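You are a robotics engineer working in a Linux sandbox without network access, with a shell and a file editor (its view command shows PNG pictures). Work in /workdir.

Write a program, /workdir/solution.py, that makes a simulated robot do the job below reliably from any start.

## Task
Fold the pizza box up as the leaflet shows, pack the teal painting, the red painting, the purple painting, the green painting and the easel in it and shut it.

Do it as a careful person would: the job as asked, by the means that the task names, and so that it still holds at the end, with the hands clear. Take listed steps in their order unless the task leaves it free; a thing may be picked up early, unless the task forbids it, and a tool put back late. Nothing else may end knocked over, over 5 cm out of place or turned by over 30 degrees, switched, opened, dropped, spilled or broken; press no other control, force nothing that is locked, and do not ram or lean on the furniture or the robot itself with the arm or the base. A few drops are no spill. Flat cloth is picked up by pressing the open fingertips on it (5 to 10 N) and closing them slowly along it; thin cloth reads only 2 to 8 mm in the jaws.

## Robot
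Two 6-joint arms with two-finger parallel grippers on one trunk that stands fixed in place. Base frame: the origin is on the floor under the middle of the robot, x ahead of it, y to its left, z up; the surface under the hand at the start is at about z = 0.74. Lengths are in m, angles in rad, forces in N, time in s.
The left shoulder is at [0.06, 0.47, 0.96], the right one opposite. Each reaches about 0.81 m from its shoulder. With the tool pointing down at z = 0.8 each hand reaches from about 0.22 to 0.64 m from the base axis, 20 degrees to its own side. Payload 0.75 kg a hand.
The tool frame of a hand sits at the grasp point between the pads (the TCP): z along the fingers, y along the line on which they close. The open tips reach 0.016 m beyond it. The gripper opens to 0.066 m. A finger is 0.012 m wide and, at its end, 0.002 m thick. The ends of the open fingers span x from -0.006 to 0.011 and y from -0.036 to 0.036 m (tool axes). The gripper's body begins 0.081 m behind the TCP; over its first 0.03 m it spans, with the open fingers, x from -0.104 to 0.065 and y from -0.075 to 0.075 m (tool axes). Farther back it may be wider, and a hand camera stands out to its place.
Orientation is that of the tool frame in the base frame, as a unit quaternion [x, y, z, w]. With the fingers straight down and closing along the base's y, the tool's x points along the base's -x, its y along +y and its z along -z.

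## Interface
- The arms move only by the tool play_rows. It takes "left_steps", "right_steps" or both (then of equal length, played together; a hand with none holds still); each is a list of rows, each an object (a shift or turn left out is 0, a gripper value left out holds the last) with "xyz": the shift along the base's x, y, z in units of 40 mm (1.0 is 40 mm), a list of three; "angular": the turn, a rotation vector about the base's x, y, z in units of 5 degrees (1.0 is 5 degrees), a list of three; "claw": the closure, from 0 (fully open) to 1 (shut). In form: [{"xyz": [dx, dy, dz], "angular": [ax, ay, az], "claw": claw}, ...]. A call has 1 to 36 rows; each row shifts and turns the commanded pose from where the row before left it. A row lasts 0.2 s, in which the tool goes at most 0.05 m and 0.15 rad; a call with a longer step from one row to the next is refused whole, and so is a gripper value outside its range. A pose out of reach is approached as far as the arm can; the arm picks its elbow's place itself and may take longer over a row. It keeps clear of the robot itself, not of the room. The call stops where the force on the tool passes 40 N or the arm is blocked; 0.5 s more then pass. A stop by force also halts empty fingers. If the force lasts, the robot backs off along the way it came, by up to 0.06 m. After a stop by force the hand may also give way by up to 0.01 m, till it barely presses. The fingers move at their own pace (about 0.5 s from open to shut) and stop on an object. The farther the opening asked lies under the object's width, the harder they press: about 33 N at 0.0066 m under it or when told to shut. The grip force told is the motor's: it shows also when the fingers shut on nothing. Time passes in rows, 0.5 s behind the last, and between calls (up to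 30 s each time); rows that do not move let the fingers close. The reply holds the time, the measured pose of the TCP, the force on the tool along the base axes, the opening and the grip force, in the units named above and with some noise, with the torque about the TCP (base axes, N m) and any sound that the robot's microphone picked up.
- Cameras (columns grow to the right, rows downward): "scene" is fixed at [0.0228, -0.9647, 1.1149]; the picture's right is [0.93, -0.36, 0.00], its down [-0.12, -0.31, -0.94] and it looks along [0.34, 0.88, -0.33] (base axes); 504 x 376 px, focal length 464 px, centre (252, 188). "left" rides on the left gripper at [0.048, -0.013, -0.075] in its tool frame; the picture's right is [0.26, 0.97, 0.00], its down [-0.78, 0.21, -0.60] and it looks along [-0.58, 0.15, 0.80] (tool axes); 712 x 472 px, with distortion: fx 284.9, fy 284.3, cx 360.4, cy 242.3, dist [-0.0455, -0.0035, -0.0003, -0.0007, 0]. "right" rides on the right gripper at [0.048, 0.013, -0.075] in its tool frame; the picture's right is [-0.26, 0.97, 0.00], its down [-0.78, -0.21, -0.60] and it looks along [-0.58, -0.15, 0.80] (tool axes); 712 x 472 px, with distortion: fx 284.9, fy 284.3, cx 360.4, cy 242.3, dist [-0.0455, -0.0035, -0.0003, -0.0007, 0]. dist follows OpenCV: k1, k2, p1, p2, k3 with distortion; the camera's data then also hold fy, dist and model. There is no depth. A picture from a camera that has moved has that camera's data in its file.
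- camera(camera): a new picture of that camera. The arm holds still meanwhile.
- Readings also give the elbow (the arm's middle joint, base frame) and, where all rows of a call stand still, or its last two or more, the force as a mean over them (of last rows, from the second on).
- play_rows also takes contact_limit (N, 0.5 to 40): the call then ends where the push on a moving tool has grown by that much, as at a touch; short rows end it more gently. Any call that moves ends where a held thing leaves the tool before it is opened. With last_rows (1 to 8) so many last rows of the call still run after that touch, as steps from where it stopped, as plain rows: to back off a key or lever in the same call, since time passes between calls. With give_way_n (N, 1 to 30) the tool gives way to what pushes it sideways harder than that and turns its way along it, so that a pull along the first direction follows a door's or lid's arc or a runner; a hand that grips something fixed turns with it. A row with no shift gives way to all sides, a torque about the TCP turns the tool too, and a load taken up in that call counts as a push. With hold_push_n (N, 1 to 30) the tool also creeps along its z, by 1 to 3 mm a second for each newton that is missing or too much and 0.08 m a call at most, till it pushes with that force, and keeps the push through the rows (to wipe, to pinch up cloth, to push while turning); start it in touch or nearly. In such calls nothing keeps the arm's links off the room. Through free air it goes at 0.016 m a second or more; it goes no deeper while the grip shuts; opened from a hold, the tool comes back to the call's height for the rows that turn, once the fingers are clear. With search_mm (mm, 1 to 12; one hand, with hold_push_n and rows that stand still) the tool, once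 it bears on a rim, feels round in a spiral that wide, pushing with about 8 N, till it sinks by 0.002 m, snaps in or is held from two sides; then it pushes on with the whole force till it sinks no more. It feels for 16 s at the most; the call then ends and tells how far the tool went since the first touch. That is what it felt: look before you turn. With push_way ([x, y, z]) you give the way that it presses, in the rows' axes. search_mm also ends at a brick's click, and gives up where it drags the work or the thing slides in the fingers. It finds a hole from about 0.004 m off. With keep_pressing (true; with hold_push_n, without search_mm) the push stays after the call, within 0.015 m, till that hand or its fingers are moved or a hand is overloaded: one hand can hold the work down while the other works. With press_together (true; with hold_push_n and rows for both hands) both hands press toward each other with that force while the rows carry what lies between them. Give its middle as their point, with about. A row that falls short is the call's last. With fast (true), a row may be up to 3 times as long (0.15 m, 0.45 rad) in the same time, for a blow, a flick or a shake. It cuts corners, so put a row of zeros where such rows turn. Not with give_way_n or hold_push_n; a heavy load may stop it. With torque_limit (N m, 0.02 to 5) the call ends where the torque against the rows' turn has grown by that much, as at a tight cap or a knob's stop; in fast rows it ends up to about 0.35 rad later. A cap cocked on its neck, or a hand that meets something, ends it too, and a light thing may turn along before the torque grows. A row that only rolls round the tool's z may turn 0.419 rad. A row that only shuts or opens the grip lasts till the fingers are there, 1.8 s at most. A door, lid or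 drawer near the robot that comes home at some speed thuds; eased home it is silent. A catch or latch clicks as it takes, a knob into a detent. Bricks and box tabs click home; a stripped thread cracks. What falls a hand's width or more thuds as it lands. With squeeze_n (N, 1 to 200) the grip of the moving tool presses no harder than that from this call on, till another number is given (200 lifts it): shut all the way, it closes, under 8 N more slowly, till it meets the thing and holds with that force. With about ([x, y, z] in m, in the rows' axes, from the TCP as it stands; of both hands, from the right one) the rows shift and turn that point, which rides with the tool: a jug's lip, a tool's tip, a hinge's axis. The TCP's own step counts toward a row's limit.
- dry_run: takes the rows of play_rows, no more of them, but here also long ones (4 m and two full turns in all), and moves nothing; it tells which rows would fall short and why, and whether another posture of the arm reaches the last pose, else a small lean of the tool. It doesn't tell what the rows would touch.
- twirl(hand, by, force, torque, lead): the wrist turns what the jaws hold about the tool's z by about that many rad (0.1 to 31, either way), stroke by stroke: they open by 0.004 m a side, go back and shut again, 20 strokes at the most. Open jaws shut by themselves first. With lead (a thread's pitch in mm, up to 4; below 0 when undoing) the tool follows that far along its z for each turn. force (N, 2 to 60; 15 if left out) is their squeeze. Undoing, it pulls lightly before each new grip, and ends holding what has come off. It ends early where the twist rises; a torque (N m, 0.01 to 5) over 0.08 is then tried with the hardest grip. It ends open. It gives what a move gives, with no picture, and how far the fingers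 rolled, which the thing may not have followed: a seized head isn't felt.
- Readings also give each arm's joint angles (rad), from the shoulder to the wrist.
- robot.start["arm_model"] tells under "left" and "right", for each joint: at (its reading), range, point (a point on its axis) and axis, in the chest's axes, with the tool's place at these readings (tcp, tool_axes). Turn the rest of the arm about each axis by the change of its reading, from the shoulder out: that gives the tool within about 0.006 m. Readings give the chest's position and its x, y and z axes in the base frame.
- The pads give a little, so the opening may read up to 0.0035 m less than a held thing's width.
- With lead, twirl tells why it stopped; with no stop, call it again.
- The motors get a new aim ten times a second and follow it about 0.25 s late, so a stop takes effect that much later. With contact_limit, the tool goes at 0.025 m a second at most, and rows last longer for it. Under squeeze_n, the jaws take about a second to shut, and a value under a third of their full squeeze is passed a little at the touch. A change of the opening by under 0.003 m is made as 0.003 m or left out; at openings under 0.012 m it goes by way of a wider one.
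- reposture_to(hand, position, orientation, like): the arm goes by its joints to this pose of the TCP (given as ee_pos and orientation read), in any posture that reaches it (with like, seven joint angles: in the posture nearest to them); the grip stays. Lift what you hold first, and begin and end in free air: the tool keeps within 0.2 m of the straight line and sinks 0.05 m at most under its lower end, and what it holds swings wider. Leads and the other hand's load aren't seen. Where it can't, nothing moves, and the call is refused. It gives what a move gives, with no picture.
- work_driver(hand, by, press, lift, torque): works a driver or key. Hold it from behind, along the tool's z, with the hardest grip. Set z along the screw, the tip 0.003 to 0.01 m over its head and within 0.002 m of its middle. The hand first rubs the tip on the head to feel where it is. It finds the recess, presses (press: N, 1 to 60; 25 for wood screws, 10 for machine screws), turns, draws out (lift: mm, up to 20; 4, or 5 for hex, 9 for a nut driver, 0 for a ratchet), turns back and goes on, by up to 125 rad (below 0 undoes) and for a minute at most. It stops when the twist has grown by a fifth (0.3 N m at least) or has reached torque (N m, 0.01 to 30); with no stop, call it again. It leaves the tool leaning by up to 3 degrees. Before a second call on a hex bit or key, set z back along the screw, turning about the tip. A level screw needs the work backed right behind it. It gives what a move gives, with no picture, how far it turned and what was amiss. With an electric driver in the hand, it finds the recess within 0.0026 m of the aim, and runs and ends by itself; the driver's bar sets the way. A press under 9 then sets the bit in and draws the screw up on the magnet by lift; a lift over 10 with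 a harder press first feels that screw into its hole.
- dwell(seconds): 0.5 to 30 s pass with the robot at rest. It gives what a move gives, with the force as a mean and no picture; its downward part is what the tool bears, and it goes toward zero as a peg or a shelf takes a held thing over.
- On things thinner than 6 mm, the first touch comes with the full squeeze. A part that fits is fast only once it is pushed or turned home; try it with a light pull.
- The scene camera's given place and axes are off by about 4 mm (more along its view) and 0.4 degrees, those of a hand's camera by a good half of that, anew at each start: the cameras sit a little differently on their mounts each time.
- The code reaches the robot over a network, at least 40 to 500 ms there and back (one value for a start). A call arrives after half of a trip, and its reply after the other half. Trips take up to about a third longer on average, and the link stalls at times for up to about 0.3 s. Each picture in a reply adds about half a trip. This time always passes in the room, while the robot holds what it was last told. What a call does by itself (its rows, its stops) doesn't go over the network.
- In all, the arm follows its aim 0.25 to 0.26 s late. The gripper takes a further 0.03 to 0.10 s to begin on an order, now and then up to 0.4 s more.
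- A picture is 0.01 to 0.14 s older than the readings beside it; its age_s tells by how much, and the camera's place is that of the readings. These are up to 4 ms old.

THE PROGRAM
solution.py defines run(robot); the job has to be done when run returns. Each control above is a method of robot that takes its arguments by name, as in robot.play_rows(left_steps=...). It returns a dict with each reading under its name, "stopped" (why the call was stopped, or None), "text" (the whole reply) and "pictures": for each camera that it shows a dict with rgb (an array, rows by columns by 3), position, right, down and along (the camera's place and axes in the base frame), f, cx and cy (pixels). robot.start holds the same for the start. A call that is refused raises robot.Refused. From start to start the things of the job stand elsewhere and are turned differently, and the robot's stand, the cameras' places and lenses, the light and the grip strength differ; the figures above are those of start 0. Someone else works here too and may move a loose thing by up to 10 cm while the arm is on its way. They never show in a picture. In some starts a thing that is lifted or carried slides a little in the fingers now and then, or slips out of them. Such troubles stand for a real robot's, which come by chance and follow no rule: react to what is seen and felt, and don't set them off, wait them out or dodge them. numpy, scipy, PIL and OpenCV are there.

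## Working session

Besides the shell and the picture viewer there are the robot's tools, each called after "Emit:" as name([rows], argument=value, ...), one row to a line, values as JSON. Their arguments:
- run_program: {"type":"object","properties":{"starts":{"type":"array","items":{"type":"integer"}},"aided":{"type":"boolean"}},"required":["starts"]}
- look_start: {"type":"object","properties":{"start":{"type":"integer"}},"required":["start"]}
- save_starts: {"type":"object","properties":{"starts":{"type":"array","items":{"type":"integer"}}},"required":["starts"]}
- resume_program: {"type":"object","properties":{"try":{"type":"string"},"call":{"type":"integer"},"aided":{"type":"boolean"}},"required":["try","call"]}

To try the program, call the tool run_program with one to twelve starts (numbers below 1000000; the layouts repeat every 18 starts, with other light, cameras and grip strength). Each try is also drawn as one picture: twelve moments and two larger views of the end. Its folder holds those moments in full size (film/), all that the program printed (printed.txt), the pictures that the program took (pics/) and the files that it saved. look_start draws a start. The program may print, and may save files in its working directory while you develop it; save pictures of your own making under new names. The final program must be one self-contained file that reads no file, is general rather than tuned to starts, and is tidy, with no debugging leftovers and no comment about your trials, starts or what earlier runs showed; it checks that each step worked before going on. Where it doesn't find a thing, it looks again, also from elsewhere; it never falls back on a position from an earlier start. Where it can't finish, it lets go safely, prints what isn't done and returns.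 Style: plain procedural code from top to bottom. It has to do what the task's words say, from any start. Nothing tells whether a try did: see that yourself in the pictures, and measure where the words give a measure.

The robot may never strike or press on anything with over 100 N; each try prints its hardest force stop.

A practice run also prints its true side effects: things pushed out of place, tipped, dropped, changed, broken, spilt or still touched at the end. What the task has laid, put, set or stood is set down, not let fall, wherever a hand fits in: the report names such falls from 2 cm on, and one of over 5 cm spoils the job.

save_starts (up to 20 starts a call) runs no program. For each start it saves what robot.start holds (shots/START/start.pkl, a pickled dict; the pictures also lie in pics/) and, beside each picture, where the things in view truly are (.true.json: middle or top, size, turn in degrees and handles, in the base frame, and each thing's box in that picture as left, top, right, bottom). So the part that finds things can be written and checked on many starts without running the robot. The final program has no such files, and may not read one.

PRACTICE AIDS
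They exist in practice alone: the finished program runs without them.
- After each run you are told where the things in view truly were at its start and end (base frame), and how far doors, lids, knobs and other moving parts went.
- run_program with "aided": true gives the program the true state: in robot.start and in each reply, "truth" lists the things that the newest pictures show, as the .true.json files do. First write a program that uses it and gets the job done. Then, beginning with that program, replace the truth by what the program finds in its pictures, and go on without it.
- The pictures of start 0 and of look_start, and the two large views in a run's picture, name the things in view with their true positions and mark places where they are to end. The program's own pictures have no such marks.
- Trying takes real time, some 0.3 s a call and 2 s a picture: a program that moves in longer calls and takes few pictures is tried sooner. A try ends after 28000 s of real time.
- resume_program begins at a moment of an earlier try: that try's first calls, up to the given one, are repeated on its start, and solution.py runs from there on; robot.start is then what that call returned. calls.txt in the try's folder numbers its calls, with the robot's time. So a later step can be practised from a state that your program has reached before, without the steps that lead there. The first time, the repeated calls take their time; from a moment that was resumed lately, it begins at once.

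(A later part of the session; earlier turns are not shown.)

```bash
cd /workdir && cat src/a_core.py
```

```text
"""Fold a pizza box from its flat blank, pack four paintings and an easel in it, and shut it."""
import re
from types import SimpleNamespace

import cv2
import numpy as np
from scipy.ndimage import map_coordinates
from scipy.optimize import least_squares
from scipy.spatial.distance import cdist
from scipy.spatial.transform import Rotation

HANDS = ("left", "right")
JOINTS = [0, 1, 3, 4, 5, 6]     # the third of the seven listed joints is a dummy
TABLE = 0.74
TABLE_TINT = np.array([0.975, 0.99, 1.035])
TIP = 0.0152                    # the fingertips lie this far beyond the TCP
JAW = 0.066
EX, EY, EZ = np.eye(3)
DOWN = np.diag([-1.0, 1.0, -1.0])
BODY_X = 0.185                  # the hands have to stay ahead of the robot's body
SHADE_X = 0.215                 # nearer than this, the body hides or darkens the table
BOARD = np.array([0.3, 0.22, 0.009])
LEAFLET_X = 0.53                # beyond this the leaflet stands, leaning back
HULL = np.array([[0, 78, -72], [0, -78, -72], [0, 78, -96], [0, -78, -96], [60, 0, -75], [-104, 0, -120], [0, 0, 15]]) / 1000
# Balls that cover a hand: middle in the tool frame, radius.
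BALLS = np.array([[4, 0, 2, 14], [0, 0, -35, 32], [0, 55, -84, 30], [0, -55, -84, 30], [0, 0, -84, 32], [52, 0, -82, 28],
                  [-50, 0, -120, 32], [-82, 0, -120, 30], [0, 0, -130, 42], [0, 0, -190, 45]]) / 1000


class Failed(Exception):
    """A step could not be done."""


# ---------------------------------------------------------------- rotations

def turn(axis, angle):
    """Rotation matrix about a unit axis (angle in rad)."""
    x, y, z = axis
    c, s = np.cos(angle), np.sin(angle)
    k = 1 - c
    return np.array([[c + x * x * k, x * y * k - z * s, x * z * k + y * s],
                     [y * x * k + z * s, c + y * y * k, y * z * k - x * s],
                     [z * x * k - y * s, z * y * k + x * s, c + z * z * k]])


def deg(axis, angle):
    return turn(axis, np.radians(angle))


def from_vec(vec):
    angle = np.linalg.norm(vec)
    return turn(np.asarray(vec) / angle, angle) if angle > 1e-12 else np.eye(3)


def to_vec(rot):
    vec = 0.5 * np.array([rot[2, 1] - rot[1, 2], rot[0, 2] - rot[2, 0], rot[1, 0] - rot[0, 1]])
    sine, cosine = np.linalg.norm(vec), 0.5 * (np.trace(rot) - 1)
    if cosine < -0.9:
        return Rotation.from_matrix(rot).as_rotvec()
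    return vec * (np.arctan2(sine, cosine) / sine) if sine > 1e-12 else vec


def nearest_rotation(matrix):
    u, _, vt = np.linalg.svd(matrix)
    return u @ vt


def unit(vec):
    return np.asarray(vec, float) / np.linalg.norm(vec)


def mm(*values):
    return np.array(values, float) / 1000


# ---------------------------------------------------------------- arm model

# The tool rests short of its command: per joint by friction (against the last motion) and by sag.
# Parameters: command offset (6), friction (6), sag per N m (4), friction per N m (2).
LAG_GUESS = 1e-3 * np.array([0, 0, 0, 0, 0, 0, 2.4, 4, 8.3, 2.2, 3.6, 2.6, -2.1, -2.4, -11, -6, 1.25, -0.55])
LAG_SPREAD = 1e-3 * np.array([4, 4, 4, 10, 10, 10, 1, 2.5, 2.5, 1, 1.5, 1, 0.4, 0.6, 3, 2, 0.3, 0.3])
# The readings are off by joint zeros (6) and flex per N m (2); the camera by its mount (3 + 3).
FLAW_GUESS = np.r_[np.zeros(6), -0.0008, -0.0014, np.zeros(6)]
FLAW_SPREAD = np.r_[0.01, 0.015, 0.015, 0.04, 0.04, 0.05, 0.0006, 0.001, [0.002] * 3, [0.004] * 3]
STIFFNESS = np.array([215, 215, 200, 45, 48, 35.0])     # N m / rad


def claw_for(opening):
    return float(np.clip(1 - opening / JAW, 0, 1))


def make_arm(start, hand):
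    model = start["arm_model"][hand]
    chest, origin = np.array(start["chest axes"]).T, np.array(start["chest position"])
    axes = np.array(model["axis"])[JOINTS] @ chest.T
    arm = SimpleNamespace(
        hand=hand, at=np.array(model["at"])[JOINTS], limits=np.array(model["range"])[JOINTS],
        points=np.array(model["point"])[JOINTS] @ chest.T + origin,
        axes=axes / np.linalg.norm(axes, axis=1)[:, None], tcp=chest @ model["tcp"] + origin,
        tool=nearest_rotation(chest @ np.array(model["tool_axes"]).T),
        flaw=FLAW_GUESS.copy(), lag=LAG_GUESS.copy(), lag_cov=np.diag(LAG_SPREAD ** 2), side=np.zeros(6),
        aim=None, anchor=None)
    read_arm(arm, start)
    arm.command = command_for(arm, arm.q)
    arm.claw = claw_for(arm.opening)
    return arm


def chain(arm, q):
    """TCP position and rotation, and each joint's point and axis, at these joint angles."""
    rot, shift, points, axes = np.eye(3), np.zeros(3), [], []
    for point, axis, angle in zip(arm.points, arm.axes, q - arm.at):
        points.append(rot @ point + shift)
        axes.append(rot @ axis)
        rot = rot @ turn(axis, angle)
        shift = points[-1] - rot @ point
    return rot @ arm.tcp + shift, rot @ arm.tool, np.array(points), np.array(axes)


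def jacobian(pos, points, axes):
    return np.vstack([np.cross(axes, pos - points).T, axes.T])


def solve_joints(arm, pos, rot, q):
    """Joint angles near q for a pose, and what is left of the pose error."""
    for _ in range(50):
        p, r, points, axes = chain(arm, q)
        error = np.r_[pos - p, to_vec(rot @ r.T)]
        if np.abs(error).max() < 2e-5:
            break
        jac = jacobian(p, points, axes)
        step = np.linalg.solve(jac.T @ jac + 1e-5 * np.eye(6), jac.T @ error)
        q = np.clip(q + step * min(1, 0.3 / np.abs(step).max()), *arm.limits.T)
    return q, np.abs(error).max()


def weight_torques(arm, q):
    pos, rot, points, axes = chain(arm, q)
    torques = np.zeros(6)
    for count, centre, mass in ((2, (points[1] + points[2]) / 2, 0.8), (3, (points[2] + points[4]) / 2, 0.9),
                                (6, pos - 0.13 * rot[:, 2], 1.0)):
        lever = centre - points[:count]
        torques[:count] += 9.81 * mass * (axes[:count, 1] * lever[:, 0] - axes[:count, 0] * lever[:, 1])
    return torques


def joint_error(flaw, torques):
    """True joint angles less the read ones."""
    return flaw[:6] + np.r_[0, flaw[6:8] * (torques[1:3] - [7.0, 4.0]), 0, 0, 0]


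def read_arm(arm, reply):
    hand = arm.hand
    arm.read = np.array(reply[hand + "_ee_pos"]), Rotation.from_quat(reply[hand + "_orientation"]).as_matrix()
    arm.q = solve_joints(arm, *arm.read, np.array(reply[hand + "_joint angles"])[JOINTS])[0]
    arm.opening = reply[hand + "_opening"]
    arm.force = np.array(reply[hand + "_ft_force"])


def true_joints(arm):
    return arm.q + joint_error(arm.flaw, weight_torques(arm, arm.q))


def true_pose(arm):
    return chain(arm, true_joints(arm))[:2]


def lag_terms(arm, q, side):
    """Matrix from the lag parameters to the command's lead over the pose (position, rotation)."""
    pos, rot, points, axes = chain(arm, q)
    jac, torques = jacobian(pos, points, axes), weight_torques(arm, q)
    offset = np.eye(6)
    offset[3:, 3:] = rot
    return pos, rot, jac, np.hstack([offset, jac * side, (jac * torques)[:, 1:5], (jac * side * np.abs(torques))[:, 1:3]])


def command_for(arm, q, wrench=np.zeros(6)):
    """The command for a pose. While the tool presses, friction is not allowed for, so that the force stays steady."""
    pos, rot, jac, terms = lag_terms(arm, q, arm.side * max(1 - np.linalg.norm(wrench[:3]) / 8, 0))
    lead = terms @ arm.lag + jac @ (jac.T @ wrench / STIFFNESS)
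    return pos + lead[:3], from_vec(lead[3:]) @ rot


def friction_at(arm, tip, a, b):
    """The force that the joints' friction takes from a fingertip that stands still while the tool turns from a to b."""
    q = solve_joints(arm, a.pos, a.rot, posture_for(arm, a.pos, a.rot))[0]
    side = np.clip((solve_joints(arm, b.pos, b.rot, q)[0] - q) / 0.02, -1, 1)
    lead = side * (arm.lag[6:12] + np.r_[0, arm.lag[16:] * np.abs(weight_torques(arm, q)[1:3]), 0, 0, 0])
    jac = jacobian(tip, *chain(arm, q)[2:])[:3]
    return np.linalg.solve(jac / STIFFNESS @ jac.T, jac @ lead)


def learn_lag(arm):
    """Kalman update of the lag model from a move that ended in free air."""
    pos, rot, _, terms = lag_terms(arm, arm.q, arm.side)
    lead = np.r_[arm.command[0] - pos, to_vec(arm.command[1] @ rot.T)]
    cov = arm.lag_cov + np.diag(np.r_[[0.0005] * 3, [0.001] * 3, np.zeros(12)] ** 2)
    spread = terms @ cov @ terms.T + np.diag(np.r_[[0.0006] * 3, [0.0025] * 3] ** 2)
    surprise = lead - terms @ arm.lag
    if surprise @ np.linalg.solve(spread, surprise) > 60:
        cov = cov + np.diag(np.r_[surprise[:3], [np.linalg.norm(surprise[3:])] * 3, np.zeros(12)] ** 2)
        spread = terms @ cov @ terms.T + np.diag(np.r_[[0.0006] * 3, [0.0025] * 3] ** 2)
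    gain = cov @ terms.T @ np.linalg.inv(spread)
    arm.lag = arm.lag + gain @ surprise
    arm.lag_cov = cov - gain @ terms @ cov


# ---------------------------------------------------------------- motion

def take_reply(job, reply):
    job.reply = reply
    job.clicked |= "click" in reply["text"]
    for arm in job.arms.values():
        read_arm(arm, reply)
    return reply


def pose(pos, rot, opening=None, wrench=np.zeros(6)):
    """A point of a path: true TCP pose, jaw opening, and the force and torque that the tool is to exert."""
    return SimpleNamespace(pos=np.array(pos, float), rot=rot, opening=opening, wrench=wrench)


def commands_along(arm, path):
    """Commanded poses that make the true tool follow a path, with friction and sag allowed for,
    and the rows that each needs: while the tool presses, no joint is to turn fast."""
    q_true, anchor, commands = true_joints(arm), arm.anchor if arm.aim else arm.q, []
    for point in path:
        before, (q_true, miss) = q_true, solve_joints(arm, point.pos, point.rot, q_true)
        if miss > 0.003:
            raise Failed("the %s arm cannot reach %s" % (arm.hand, np.round(point.pos, 3)))
        q = q_true - joint_error(arm.flaw, weight_torques(arm, q_true))
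        reverse = (q - anchor) * arm.side < -0.0015
        onward = ((q - anchor) * arm.side > 0) | ((arm.side == 0) & (np.abs(q - anchor) > 0.0015))
        arm.side = np.where(reverse | onward, np.sign(q - anchor), arm.side)
        anchor = np.where(reverse | onward, q, anchor)
        commands.append((*command_for(arm, q, point.wrench), point.opening, point.wrench.any() * np.abs(q_true - before).max() / 0.07))
    arm.aim, arm.anchor = path[-1], anchor
    return commands


def rows_for(job, paths):
    """The rows of each hand for paths of equal length, and the number of the point that each row goes to."""
    commands = {hand: commands_along(job.arms[hand], path) for hand, path in paths.items()}
    rows, numbers = {hand: [] for hand in paths}, []
    for number, aims in enumerate(zip(*commands.values())):
        steps = {}
        for hand, (pos, rot, opening, _) in zip(paths, aims):
            arm = job.arms[hand]
            claw = arm.claw if opening is None else claw_for(opening)
            steps[hand] = pos - arm.command[0], to_vec(rot @ arm.command[1].T), claw
            arm.command, arm.claw = (pos, rot), claw
        parts = 1 + int(max(max(np.linalg.norm(shift) / 0.048, np.linalg.norm(spin) / 0.145, aim[3])
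                            for (shift, spin, _), aim in zip(steps.values(), aims)))
        numbers += [number] * parts
        for hand, (shift, spin, claw) in steps.items():
            rows[hand] += [{"xyz": (shift / 0.04 / parts).tolist(),
                            "angular": (np.degrees(spin) / 5 / parts).tolist(), "claw": claw}] * parts
    return rows, numbers


def play(job, paths, free=True, carrying=False, **options):
    """Plays one path per hand, a row per point, and tells if it was not stopped. free: the tools end touching nothing stiff.
    Card that slides in the jaws can be taken for a lost load: unless a thing is carried, the paths then go on."""
    count = max(len(path) for path in paths.values())
    paths = {hand: path + path[-1:] * (count - len(path)) for hand, path in paths.items()}
    rows, numbers = rows_for(job, paths)
    for first in range(0, len(numbers), 36):
        steps = {hand + "_steps": hand_rows[first:first + 36] for hand, hand_rows in rows.items()}
        reply = take_reply(job, job.robot.play_rows(**steps, **options))
        if reply["stopped"] or "out of reach" in reply["text"]:
            for arm in [job.arms[hand] for hand in HANDS if hand in paths or hand + " hand" in (reply["stopped"] or "")]:
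                arm.side, arm.aim = np.zeros(6), None
                arm.command, arm.claw = command_for(arm, arm.q), arm.claw if carrying else claw_for(arm.opening)
                arm.lag_cov[:6, :6] += np.diag(LAG_SPREAD[:6] ** 2)
            slid = re.search(r"row (\d+).*held thing left", reply["stopped"] or "")
            if slid and not carrying:
                number = numbers[min(first + int(slid[1]), len(numbers)) - 1]
                return play(job, {hand: path[number:] + path[-1:] for hand, path in paths.items()}, free, **options)
            return False
    if free:
        for hand in paths:
            learn_lag(job.arms[hand])
            job.arms[hand].aim = None
    return True


def between(a, b, step, ease=False):
    """Points from a (left out) to b, at most step metres or 6 * step rad apart."""
    spin = to_vec(b.rot @ a.rot.T)
    size = max(np.linalg.norm(b.pos - a.pos) / step, np.linalg.norm(spin) / min(6 * step, 0.13),
               np.linalg.norm(b.wrench[:3] - a.wrench[:3]) / (1500 * step))
    jaws = a.opening is not None and b.opening is not None
    if jaws:
        size = max(size, abs(b.opening - a.opening) / (2 * step))
    shares = list(np.linspace(0, 1, int(size) + 2)[1:])
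    if ease and size > 1:
        shares[-1:] = [1 - 0.4 * shares[0], 1 - 0.1 * shares[0], 1]
    return [pose(a.pos + t * (b.pos - a.pos), from_vec(t * spin) @ a.rot,
                 a.opening + t * (b.opening - a.opening) if jaws else b.opening, a.wrench + t * (b.wrench - a.wrench))
            for t in shares]


def path_through(job, hand, points, step, start=None):
    last, path = start or job.arms[hand].aim or pose(*true_pose(job.arms[hand])), []
    for index, point in enumerate(points):
        path += between(last, point, step, ease=index == len(points) - 1 and step > 0.008)
        last = point
    return path


def move(job, hand, *points, step=0.025, free=True, start=None, **options):
    """Straight moves through the given points."""
    return play(job, {hand: path_through(job, hand, points, step, start)}, free, **options)


def settle(job, hand, point, tolerance=0.0008):
    """Corrects what is left of the position error in free air."""
    for _ in range(3):
        if np.linalg.norm(true_pose(job.arms[hand])[0] - point.pos) < tolerance:
            break
        play(job, {hand: [point] * 2})


def posture_for(arm, pos, rot):
    """A first guess of the joints for a pose: elbow up, wrist bent down."""
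    wrist = pos - 0.2 * rot[:, 2] - arm.points[1]
    q = np.array([np.arctan2(wrist[1], wrist[0]) * arm.axes[0, 2], 0.4, 1.4, 0.0, 1.2, 0.0])
    reached = chain(arm, q)[1]
    lean = np.cross(reached[:, 2], rot[:, 2])
    spin = to_vec(rot @ (from_vec(lean) @ reached).T)
    q[5] = np.clip(spin @ rot[:, 2] * np.sign(chain(arm, q)[3][5] @ reached[:, 2]), -3, 3)
    return q


def balls_of(arm, q):
    """Middles and radii of balls that cover a hand and its forearm."""
    pos, rot, points, _ = chain(arm, q)
    forearm = points[4] + np.linspace(0, 1, 6)[:, None] * (points[2] - points[4])
    return np.vstack([pos + BALLS[:, :3] @ rot.T, forearm]), np.r_[BALLS[:, 3], [0.045] * 6]


def balls_now(job, hand):
    return balls_of(job.arms[hand], true_joints(job.arms[hand]))


def balls_along(arm, points):
    """The balls that cover an arm at all these poses."""
    q, balls = posture_for(arm, points[0].pos, points[0].rot), []
    for point in points:
        q = solve_joints(arm, point.pos, point.rot, q)[0]
        balls.append(balls_of(arm, q))
    return np.vstack([middles for middles, _ in balls]), np.concatenate([radii for _, radii in balls])


def gap_between(a, b):
    return (cdist(a[0], b[0]) - a[1][:, None] - b[1][None]).min()


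def ease_of(arm, points, other=None):
    """The least room (rad) along a path to a joint limit, a singular posture, the robot's body or the other
    arm's balls; below 0: no way."""
    q, room = posture_for(arm, points[0].pos, points[0].rot), 0.5
    for point in points[:1] + [p for a, b in zip(points, points[1:]) for p in between(a, b, 0.03)]:
        q, miss = solve_joints(arm, point.pos, point.rot, q)
        if miss > 0.001:
            return -1 - miss
        gap = (point.pos + HULL @ point.rot.T)[:, 0].min() - BODY_X
        if other:
            gap = min(gap, gap_between(balls_of(arm, q), other) / 2)
        room = min(room, (q - arm.limits[:, 0]).min(), (arm.limits[:, 1] - q).min(), q[2] - 0.4, abs(q[4]) - 0.15, 20 * gap)
    return room
```

```bash
cd /workdir && cat src/b_box.py src/b_track.py
```

```text
# ---------------------------------------------------------------- the box

# Box frame: origin on the table under the middle of the floor, y toward the slotted front wall, z up.
# Each panel: parent, a point of its crease, the crease's axis, its outline in the flat blank (mm),
# and which edges of the outline are cut. "far" is +x, "near" is -x.
CARD = 0.003


def make_panels():
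    def whole(half):
        return half + [(-x, y) for x, y in half[::-1]]

    panels = {
        "floor": (None, (0, 0), (1, 0), whole([(96.5, -91.5), (96.5, 91.5)]), ()),
        "front": ("floor", (0, 91.5), (1, 0), whole([(98, 91.5), (98, 139.6)]), (0, 2)),
        "top": ("front", (0, 139.6), (1, 0), whole([(93.8, 139.6), (93.8, 146.3)]), (0, 2)),
        "inner": ("top", (0, 146.3), (1, 0), whole([(93.8, 146.3), (91.1, 192.6), (70, 192.6), (69, 195.6),
                                                    (36, 195.6), (35, 192.6)]), tuple(range(11))),
        "back": ("floor", (0, -91.5), (-1, 0), whole([(96.5, -139.6), (96.5, -91.5)]), (0, 2)),
        "lid": ("back", (0, -139.6), (-1, 0), whole([(93.3, -313.6), (93.3, -139.6)]), ()),
        "flap": ("lid", (0, -313.6), (-1, 0), whole([(76, -354.3), (87.8, -313.6)]), (0, 2, 3))}
    for sign, name in ((1, "far"), (-1, "near")):
        for part, parent, point, axis, outline, cut in (
                ("side", "floor", (96.5, 0), (0, -sign), [(96.5, -88.2), (144.7, -88.2), (144.7, 88.2), (96.5, 88.2)], (1,)),
                ("front ear", name + " side", (0, 88.2), (1, 0),
                 [(99.1, 88.2), (142.8, 88.2), (142.8, 128.3), (132.9, 148.2), (99.1, 148.2)], (1, 2, 3, 4)),
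                ("back ear", name + " side", (0, -88.2), (-1, 0),
                 [(99.4, -88.2), (142.9, -88.2), (142.9, -124.2), (133, -144), (99.4, -144)], (1, 2, 3, 4)),
                ("wing", "lid", (93.3, 0), (0, -sign), [(93.3, -306.9), (132.5, -291.7), (132.5, -190.3), (120, -166.9),
                                                        (110, -154.5), (101, -148.6), (93.3, -146.6)], (0, 1, 2, 3, 4, 5))):
            panels[name + " " + part] = (parent, (sign * point[0], point[1]), axis,
                                         [(sign * x, y) for x, y in outline], cut)
    made = {}
    for name, (parent, point, axis, outline, cut) in panels.items():
        outline = np.array(outline, float) / 1000
        along = np.roll(outline, -1, axis=0) - outline
        sense = np.sign(np.sum(outline[:, 0] * along[:, 1] - outline[:, 1] * along[:, 0]))
        outward = sense * np.c_[along[:, 1], -along[:, 0]] / np.linalg.norm(along, axis=1)[:, None]
        made[name] = SimpleNamespace(parent=parent, pivot=np.r_[mm(*point), CARD / 2], axis=np.r_[axis, 0.0],
                                     outline=outline, outward=outward, cut=cut)
    return made


PANELS = make_panels()
CREASES = [name for name in PANELS if name != "floor"]


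def box_frame(place):
    """Rotation and origin of the box frame for a place (x, y, yaw)."""
    return turn(EZ, place[2]), np.r_[place[:2], TABLE]


def panel_frames(place, folds):
    """For each panel the rotation and shift that take flat-blank points to the base frame (folds in degrees)."""
    frames = {"floor": box_frame(place)}
    for name in CREASES:
        panel = PANELS[name]
        rot, shift = frames[panel.parent]
        folded = rot @ deg(panel.axis, folds[name])
        frames[name] = folded, shift + (rot - folded) @ panel.pivot
    return frames


def edge_samples(name, edges, spacing):
    """Points along edges of a panel's outline, and the outward direction at each."""
    panel, points, outward = PANELS[name], [np.zeros((0, 2))], [np.zeros((0, 2))]
    for index in edges:
        a, b = panel.outline[index], panel.outline[(index + 1) % len(panel.outline)]
        count = int(np.linalg.norm(b - a) / spacing)
        if count >= 2:
            points.append(a + (np.arange(count)[:, None] + 1) / (count + 1) * (b - a))
            outward.append(np.tile(panel.outward[index], (count, 1)))
    return np.vstack(points), np.vstack(outward)


def blank_outline():
    """Samples of the flat blank's outer outline (the narrow slits left out)."""
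    parts = [edge_samples(name, panel.cut[:-1] if "ear" in name else panel.cut, 0.004)
             for name, panel in PANELS.items() if name not in ("front", "top", "back")]
    return np.vstack([part[0] for part in parts]), np.vstack([part[1] for part in parts])


# ---------------------------------------------------------------- pictures

def project(view, points, rot=None, pos=None):
    """Pixels of base-frame points, and whether each lies within the lens's field."""
    local = (points - (view.pos if pos is None else pos)) @ (view.rot if rot is None else rot)
    depth = np.maximum(local[..., 2], 1e-4)
    x, y = local[..., 0] / depth, local[..., 1] / depth
    k1, k2, p1, p2, k3 = view.dist
    r2 = np.minimum(x * x + y * y, 3.6)
    gain = 1 + r2 * (k1 + r2 * (k2 + r2 * k3))
    u = (x * gain + 2 * p1 * x * y + p2 * (r2 + 2 * x * x)) * view.lens[0, 0] + view.lens[0, 2]
    v = (y * gain + p1 * (r2 + 2 * y * y) + 2 * p2 * x * y) * view.lens[1, 1] + view.lens[1, 2]
    height, width = view.rgb.shape[:2]
    seen = (local[..., 2] > 0.01) & (r2 < 3.5) & (u > 0) & (v > 0) & (u < width - 1) & (v < height - 1)
    return np.stack([u, v], axis=-1), seen


def sample(image, pixels, outside=np.nan):
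    return map_coordinates(image, [pixels[..., 1], pixels[..., 0]], order=1, cval=outside)


def camera_pose(arm, view, flaw):
    """Where a hand's camera truly was, for given flaws of the arm."""
    pos, rot = chain(arm, view.q + joint_error(flaw, view.torques))[:2]
    return rot @ from_vec(flaw[11:14]) @ view.mount[0], pos + rot @ (view.mount[1] + flaw[8:11])


def white_balance(rgb):
    """The gains that take a camera's colour cast away, from a picture that shows much of the grey table."""
    pixels = cv2.blur(rgb, (5, 5))[::4, ::4].reshape(-1, 3) + 1.0
    pixels = pixels[(pixels.mean(axis=1) > 0.8 * np.median(pixels)) & (pixels.max(axis=1) < 254)]
    warmth = np.log(pixels[:, 0] / pixels[:, 2])
    grey = np.median(pixels[np.abs(warmth - np.percentile(warmth, 25)) < 0.1], axis=0)
    return (TABLE_TINT * grey.mean() / grey).astype(np.float32)


def make_view(job, camera, picture):
    rgb = np.ascontiguousarray(np.asarray(picture["rgb"])[..., :3])
    if camera not in job.gains:
        job.gains[camera] = white_balance(rgb)
    smooth = cv2.GaussianBlur(rgb.astype(np.float32), (0, 0), 0.7) * job.gains[camera]
    total = smooth.sum(axis=2)
    view = SimpleNamespace(
        camera=camera, rgb=rgb, smooth=smooth, light=total / 3, warmth=(smooth[..., 0] - smooth[..., 2]) / (total + 30),
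        lens=np.array([[picture["f"], 0, picture["cx"]], [0, picture.get("fy", picture["f"]), picture["cy"]], [0, 0, 1]]),
        dist=np.array(picture.get("dist", [0] * 5), float), pos=np.array(picture["position"], float),
        rot=nearest_rotation(np.array([picture["right"], picture["down"], picture["along"]], float).T))
    black = (view.light < 75) & (view.warmth < 0.06)
    view.hidden = cv2.dilate(cv2.morphologyEx(black.astype(np.uint8), cv2.MORPH_OPEN, np.ones((5, 5))),
                             np.ones((5, 5))).astype(np.float32)
    if camera in job.arms:
        arm = job.arms[camera]
        view.q, view.torques = arm.q.copy(), weight_torques(arm, arm.q)
        view.mount = arm.read[1].T @ view.rot, arm.read[1].T @ (view.pos - arm.read[0])
        view.rot, view.pos = camera_pose(arm, view, arm.flaw)
    return view


def look(job, camera):
    return make_view(job, camera, job.robot.camera(camera=camera)["pictures"][camera])


def top_down(view, image, xs, ys, height):
    """An image resampled on a level plane (0 outside the picture): rows along the base's x, columns along its y."""
    grid = np.stack([*np.meshgrid(xs, ys, indexing="ij"), np.full((len(xs), len(ys)), height)], axis=-1)
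    pixels, seen = project(view, grid)
    pixels = pixels.astype(np.float32)
    return cv2.remap(image.astype(np.float32), pixels[..., 0], pixels[..., 1], cv2.INTER_LINEAR) * seen


def brownness(view):
    """For each pixel: from -1 for the grey of the table to 1 for the brown of card or wood."""
    return np.clip((view.warmth - np.percentile(view.warmth[view.hidden == 0], 25) - 0.08) / 0.03, -1, 1)


def search_flat(views, outlines, box=None):
    """Coarse places of a flat brown shape, one for each yaw, with their scores and the best first.
    The shape is matched against the brown areas on the table, those of the box left out."""
    cell = 0.006
    xs, ys = np.arange(-0.25, 1.15, cell), np.arange(-1.1, 0.95, cell)
    grid, votes = np.stack(np.meshgrid(xs, ys, indexing="ij"), axis=-1), np.zeros((len(xs), len(ys)), np.float32)
    for view in views:
        near = np.linalg.norm(grid - view.pos[:2], axis=2) < 0.55
        votes += near * top_down(view, brownness(view) * (view.hidden == 0), xs, ys, TABLE)
    if box is not None:
        covered = np.zeros(votes.shape, np.uint8)
        covered[tuple(np.round((box[:, :2] - grid[0, 0]) / cell).astype(int).T)] = 1
        votes[(cv2.dilate(covered, np.ones((5, 5))) > 0) | (grid[..., 0] < BODY_X)] = -0.3
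    votes, options = np.clip(votes, -1, 1), []
    for yaw in np.radians(np.arange(-180, 180, 3)):
        shape = np.zeros((141, 141), np.uint8)
        for outline in outlines:
            corners = outline @ turn(EZ, yaw)[:2, :2].T / cell + 70
            cv2.fillPoly(shape, [np.round(corners[:, ::-1]).astype(np.int32)], 1)
        template = 2.0 * shape - cv2.dilate(shape, np.ones((11, 11)))
        score = cv2.matchTemplate(votes, template.astype(np.float32), cv2.TM_CCORR) / np.abs(template).sum()
        row, column = np.unravel_index(score.argmax(), score.shape)
        options.append((score.max(), np.array([xs[row + 70], ys[column + 70], yaw])))
    return sorted(options, key=lambda option: -option[0])


def find_edges(view, pixels, normals, reach):
    """Along each normal, the offset of the strongest step from card to table, and whether there is one."""
    offsets = np.arange(-reach - 2, reach + 2.01, 0.5)
    line = pixels[:, None] + offsets[None, :, None] * normals[:, None]
    profile = np.where(sample(view.hidden, line, 1) > 0, np.nan, sample(view.warmth, line))
    drop, offsets = np.nan_to_num(profile[:, :-4] - profile[:, 4:]), offsets[2:-2]
    peak = np.clip((drop * (1 - 0.3 * np.abs(offsets) / reach)).argmax(axis=1), 1, len(offsets) - 2)
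    before, at, after = (drop[np.arange(len(peak)), peak + shift] for shift in (-1, 0, 1))
    fine = 0.5 * np.clip(0.5 * (before - after) / np.minimum(before - 2 * at + after, -1e-9), -1, 1)
    return offsets[peak] + fine, (at > 0.025) & (before > 0) & (after > 0)


def edge_normals(view, points, along, outward, rot=None, pos=None):
    """Pixels of edge points, unit normals of the edges in the picture (outward), and which are in view."""
    pixels, seen = project(view, points, rot, pos)
    tangent = project(view, points + 0.001 * along, rot, pos)[0] - pixels
    normals = np.c_[tangent[:, 1], -tangent[:, 0]] / (np.linalg.norm(tangent, axis=1)[:, None] + 1e-9)
    facing = ((project(view, points + 0.001 * outward, rot, pos)[0] - pixels) * normals).sum(axis=1)
    return pixels, normals * np.where(facing < 0, -1, 1)[:, None], seen


def register_blank(view, place, reaches, nudge=(0, 0, 0)):
    """Fits the camera's pose to the flat blank's outline; returns the matched edges and their share."""
    flat, flat_out = blank_outline()
    box_rot, box_pos = box_frame(place)
    outward = np.c_[flat_out, np.zeros(len(flat))] @ box_rot.T
    rot, pos = from_vec(nudge) @ view.rot, view.pos
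    for reach in reaches:
        facing = ((pos - box_pos - np.c_[flat, np.zeros(len(flat))] @ box_rot.T) * outward).sum(axis=1) > 0
        local = np.c_[flat, np.where(facing, 0, CARD)]
        points = local @ box_rot.T + box_pos
        pixels, normals, seen = edge_normals(view, points, np.cross(EZ, outward), outward, rot, pos)
        seen &= (sample(view.hidden, pixels, 1) == 0) & (points[:, 0] > SHADE_X)
        offsets, found = find_edges(view, pixels, normals, reach)
        found &= seen
        target = (pixels + offsets[:, None] * normals)[found]

        def misses(x):
            r, p = from_vec(x[:3]) @ rot, pos + x[3:]
            edges = ((project(view, points[found], r, p)[0] - target) * normals[found]).sum(axis=1)
            return np.r_[edges, (p - view.pos) * reach / 0.06, to_vec(r @ view.rot.T) * reach / 0.3]

        fit = least_squares(misses, np.zeros(6), loss="cauchy", f_scale=reach / 4, x_scale=[1, 1, 1, 0.3, 0.3, 0.3],
                            max_nfev=12)
        rot, pos = from_vec(fit.x[:3]) @ rot, pos + fit.x[3:]
    good = np.abs(fit.fun[:-6]) < 1.0
    return SimpleNamespace(view=view, local=local[found][good], target=target[good], normals=normals[found][good],
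                           count=good.sum(), share=good.sum() / max(seen.sum(), 1))


def match_blank(view, place, sure):
    """register_blank from several first guesses; None if the outline is not there."""
    best = register_blank(view, place, (12, 8, 5, 3) if sure else (40, 30, 20, 12, 8, 5, 3))
    for nudge in np.vstack([np.zeros(3), 0.07 * np.eye(3), -0.07 * np.eye(3)]):
        if best.share > 0.75:
            break
        other = register_blank(view, place, (40, 30, 20, 12, 8, 5, 3), nudge)
        best = other if other.count > best.count else best
    return best if best.share > 0.55 and best.count > 50 else None


def add_match(job, match):
    """Fits joint zeros, flex and camera mounts of both arms, and the blank's places, to all matched outlines.
    A new match that does not agree with the others is left out; tells if it was taken."""
    arms, matches = [job.arms[hand] for hand in HANDS], job.matches + [(len(job.places) - 1, match)]
    first = np.r_[arms[0].flaw, arms[1].flaw, np.ravel(job.places)]

    def misses(x):
        flaws, rows = dict(zip(HANDS, x[:28].reshape(2, 14))), []
        for index, match in matches:
            view, (box_rot, box_pos) = match.view, box_frame(x[28:].reshape(-1, 3)[index])
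            rot, pos = camera_pose(job.arms[view.camera], view, flaws[view.camera])
            pixels = project(view, match.local @ box_rot.T + box_pos, rot, pos)[0]
            rows.append(((pixels - match.target) * match.normals).sum(axis=1) * np.sqrt(12 / match.count))
        return np.concatenate(rows + [(flaw - FLAW_GUESS) / FLAW_SPREAD for flaw in flaws.values()]
                              + [(x[28:] - first[28:]) / 0.1])

    fit = least_squares(misses, first, x_scale=np.r_[FLAW_SPREAD, FLAW_SPREAD, [0.01] * (len(first) - 28)], max_nfev=10)
    print("match", match.view.camera, match.count, "%.2f" % match.share, "%.1f" % (fit.cost - job.misfit))
    if fit.cost > job.misfit + 16:
        return False
    arms[0].flaw, arms[1].flaw = fit.x[:14], fit.x[14:28]
    job.matches, job.misfit, job.places = matches, fit.cost, list(fit.x[28:].reshape(-1, 3))
    job.place = job.places[-1]
    return True


# ---------------------------------------------------------------- following the box as it is folded

def make_rim():
    """Samples of all panels' edges on both faces: panel number, point and direction in the flat blank."""
    parts = []
    for number, name in enumerate(PANELS):
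        points, outward = edge_samples(name, range(len(PANELS[name].outline)), 0.005)
        parts += [np.c_[np.full(len(points), number), points, np.full(len(points), face), outward[:, ::-1] * [1, -1], 0 * points[:, 0]]
                  for face in (0, CARD)]
    rim = np.vstack(parts)
    return SimpleNamespace(panel=rim[:, 0].astype(int), local=rim[:, 1:4], along=rim[:, 4:])


def make_raster():
    """The flat blank in cells of half a millimetre, each holding its panel's number."""
    raster = np.full((1600, 1600), -1, np.int16)
    for number, panel in enumerate(PANELS.values()):
        cv2.fillPoly(raster, [np.round(panel.outline[:, ::-1] * 2000 + 800).astype(np.int32)], number)
    return raster


def make_skin():
    """Samples all over the panels: panel number and point in the flat blank."""
    rows, columns = np.nonzero(RASTER[::24, ::24] >= 0)
    inside = np.c_[rows * 0.012 - 0.4, columns * 0.012 - 0.4, np.full(len(rows), CARD / 2)]
    return SimpleNamespace(panel=RASTER[::24, ::24][rows, columns], local=inside)


RIM, RASTER = make_rim(), make_raster()
SKIN = make_skin()


def stacked_frames(place, folds):
    frames = panel_frames(place, folds)
    return np.array([frames[name][0] for name in PANELS]), np.array([frames[name][1] for name in PANELS])


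def placed(samples, frames, chosen=slice(None)):
    """Base-frame points of samples of the blank."""
    panel = samples.panel[chosen]
    return np.einsum("nij,nj->ni", frames[0][panel], samples.local[chosen]) + frames[1][panel]


def meets_box(frames, origin, rays):
    hit = np.zeros(rays.shape[:-1], bool)
    for number, (rot, shift) in enumerate(zip(*frames)):
        start, ways = (origin - shift) @ rot, rays @ rot
        for face in (0, CARD):
            far = (face - start[2]) / np.where(np.abs(ways[..., 2]) < 1e-6, 1e-6, ways[..., 2])
            cells = np.clip((start[:2] + far[..., None] * ways[..., :2]) * 2000 + 800.5, 0, 1599).astype(int)
            hit |= (far > 0) & (RASTER[cells[..., 0], cells[..., 1]] == number)
    return hit


def silhouette(view, frames):
    """The rim samples that bound the box in a picture: their numbers, pixels and outward normals."""
    points = placed(RIM, frames)
    pixels, seen = project(view, points)
    chosen = np.flatnonzero(seen & (sample(view.hidden, pixels, 1) == 0) & (points[:, 0] > SHADE_X))
    rays, along = points[chosen] - view.pos, np.einsum("nij,nj->ni", frames[0][RIM.panel[chosen]], RIM.along[chosen])
    rays /= np.linalg.norm(rays, axis=1)[:, None]
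    aside = np.cross(rays, along)
    size = np.linalg.norm(aside, axis=1)
    aside /= size[:, None] + 1e-9
    hit = meets_box(frames, view.pos, rays + np.array([-0.018, -0.003, 0.003, 0.018])[:, None, None] * aside)
    keep = (hit[0] == hit[1]) & (hit[1] != hit[2]) & (hit[2] == hit[3]) & (size > 0.3)
    outward = aside * np.where(hit[1], 1, -1)[:, None]
    return (chosen[keep], *edge_normals(view, points[chosen[keep]], along[keep], outward[keep])[:2])


def fit_box(views, place, folds, free, reaches):
    """Fits the box's place, and the folds named in free (with their spreads), to its outline in the pictures."""
    first, spread = np.r_[place, [folds[name] for name in free]], np.r_[0.03, 0.03, 0.15, list(free.values())]

    def state(x):
        x = first + x * spread
        return x[:3], {**folds, **dict(zip(free, x[3:]))}

    def misses(x):
        frames = stacked_frames(*state(x))
        return np.concatenate([((project(view, placed(RIM, frames, chosen))[0] - target) * normals).sum(axis=1)
                               for view, chosen, target, normals in edges] + [x * reach / 2])

    x = np.zeros(len(first))
    for reach in reaches:
        frames, edges, expected = stacked_frames(*state(x)), [], 0
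        for view in views:
            chosen, pixels, normals = silhouette(view, frames)
            offsets, found = find_edges(view, pixels, normals, reach)
            edges.append((view, chosen[found], (pixels + offsets[:, None] * normals)[found], normals[found]))
            expected += len(chosen)
        fit = least_squares(misses, x, loss="cauchy", f_scale=reach / 4, max_nfev=8)
        x = fit.x
    count = np.sum(np.abs(fit.fun[:-len(x)]) < 1.3)
    doubt = 3 * spread * np.sqrt(np.diag(np.linalg.inv(fit.jac.T @ fit.jac + 9 * np.eye(len(x)))))
    return SimpleNamespace(place=state(x)[0], folds=state(x)[1], count=count, share=count / max(expected, 1),
                           score=count - 0.6 * (expected - count), doubt=doubt)


def likely_places(views, place, folds):
    """The places near a place at which the box would cover the most brown and the least grey in the pictures."""
    skin, options = placed(SKIN, stacked_frames(np.zeros(3), folds), slice(0, None, 2)), []
    shifts = np.mgrid[-0.14:0.141:0.014, -0.14:0.141:0.014, 0:1].reshape(3, -1).T + np.r_[place[:2], 0]
    votes = [np.where(view.hidden > 0, 0, 2 * brownness(view) - 1) for view in views]
    for yaw in place[2] + np.radians(np.arange(-42, 43, 7)):
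        points, score = shifts[:, None] + skin @ turn(EZ, yaw).T, 0
        for view, vote in zip(views, votes):
            pixels, seen = project(view, points)
            score = score + (seen * sample(vote, pixels, 0)).sum(axis=1)
        options.append((score.max(), *shifts[score.argmax(), :2], yaw))
    return [np.array(option[1:]) for option in sorted(options, reverse=True)[:3]]
```

```bash
cd /workdir && ls runs/106_start21/ && tail -5 runs/106_start21/calls.txt | cut -c1-300 && tail -20 runs/106_start21/dev.txt | cut -c1-200 && cat runs/106_start21/printed.txt | tail -20 | cut -c1-300 && ls runs/106_start21/pics | tail -5; ls runs/106_start21/pics | wc -l; ls runs/106_start20/pics | wc -l; ls -la runs/106_start2*/views.pkl; free -g; nproc
```

```text
calls.txt
dev.txt
film
film.png
pics
printed.txt
solution.py
824 2153.8 s play_rows
825 2156.2 s play_rows
826 2156.5 s camera
827 2157.1 s camera
828 2157.9 s camera
775 seen green [276.5 -10.7 740. ] y-70 s0.96 box [-71.8 174. ] err [1.1 0.5 0. ] y0 tilt 0
778 grip right tip [276.5 -12.  743.1] op 49.5 F [2.4 5.2 4.2] t 2062
781 down right tip [ 302.1 -153.6  747.1] op 49.5 F [1.3 1.6 2.5] t 2072
786 locate 351 -184 y1 err [0.6 0.4 0.2] n155 s0.91 d0.7 
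787 seen teal  [ 410.6 -215.9  743. ] y0 s0.94 box [ 59.3 -33.1] err [ 2.4 -0.2  0. ] y-1 tilt 0
788 seen red p [ 353.6 -219.4  743. ] y0 s0.83 box [  2.3 -35.9] err [ 0.4 -0.5  0. ] y0 tilt 0
789 seen purpl [ 293.7 -219.9  743. ] y-0 s0.96 box [-57.6 -35.6] err [ 0.6 -0.8  0. ] y0 tilt 0
790 seen green [ 301.6 -153.3  743. ] y-0 s0.95 box [-48.8  30.9] err [ 0.7 -0.2  0. ] y-1 tilt 0
-- easel left (90, 0) [335.  65. 749.] -160.0
793 seen easel [418.   77.3 749. ] y174 s0.80 box [ 70.7 259.9] err [-0. -0.  0.] y0 tilt 0
795 seen easel [418.   76.6 749. ] y174 s0.78 box [ 70.7 259.2] err [-0.  -0.7  0. ] y0 tilt 0
801 grip left tip [420.3  96.9 753.5] op 51.2 F [-3.3  3.5  3.1] t 2103
804 down left tip [328.   84.8 753. ] op 51.2 F [-0.5  0.   7.2] t 2110
-- easel right (270, 12) [ 385.4 -152.1  743. ] -269.2316033942021
810 seen easel [335.7  66.5 749. ] y-160 s0.55 box [-11.8 250.2] err [0.6 0.5 0. ] y0 tilt 0
812 seen easel [335.7  66.5 749. ] y-160 s0.65 box [-11.8 250.2] err [0.6 0.5 0. ] y0 tilt 0
818 grip right tip [327.6  84.5 750.7] op 51.2 F [ -6.4 -14.3   3.1] t 2138
821 down right tip [ 406.1 -151.9  745.7] op 51.2 F [0.4 0.9 4. ] t 2149
826 locate 351 -183 y1 err [0.8 0.6 0.4] n159 s0.93 d0.7 
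827 seen teal  [ 410.6 -217.4  743. ] y2 s0.94 box [ 59.1 -35.2] err [ 2.4 -0.7  0. ] y0 tilt 0
CHECKPOINT back call 640 t 1754 352 -186 y0 t0 | be84,84 w94,96,68 L32,11
894_right.png
895_right.json
895_right.png
896_right.json
896_right.png
264
288
-rw-r--r-- 1 agent agent 141907907 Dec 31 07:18 runs/106_start20/views.pkl
-rw-r--r-- 1 agent agent 137856203 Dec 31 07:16 runs/106_start22/views.pkl
-rw-r--r-- 1 agent agent 132782152 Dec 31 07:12 runs/106_start29/views.pkl
               total        used        free      shared  buff/cache   available
Mem:               3           0           3           0           0           3
Swap:              0           0           0
2
```

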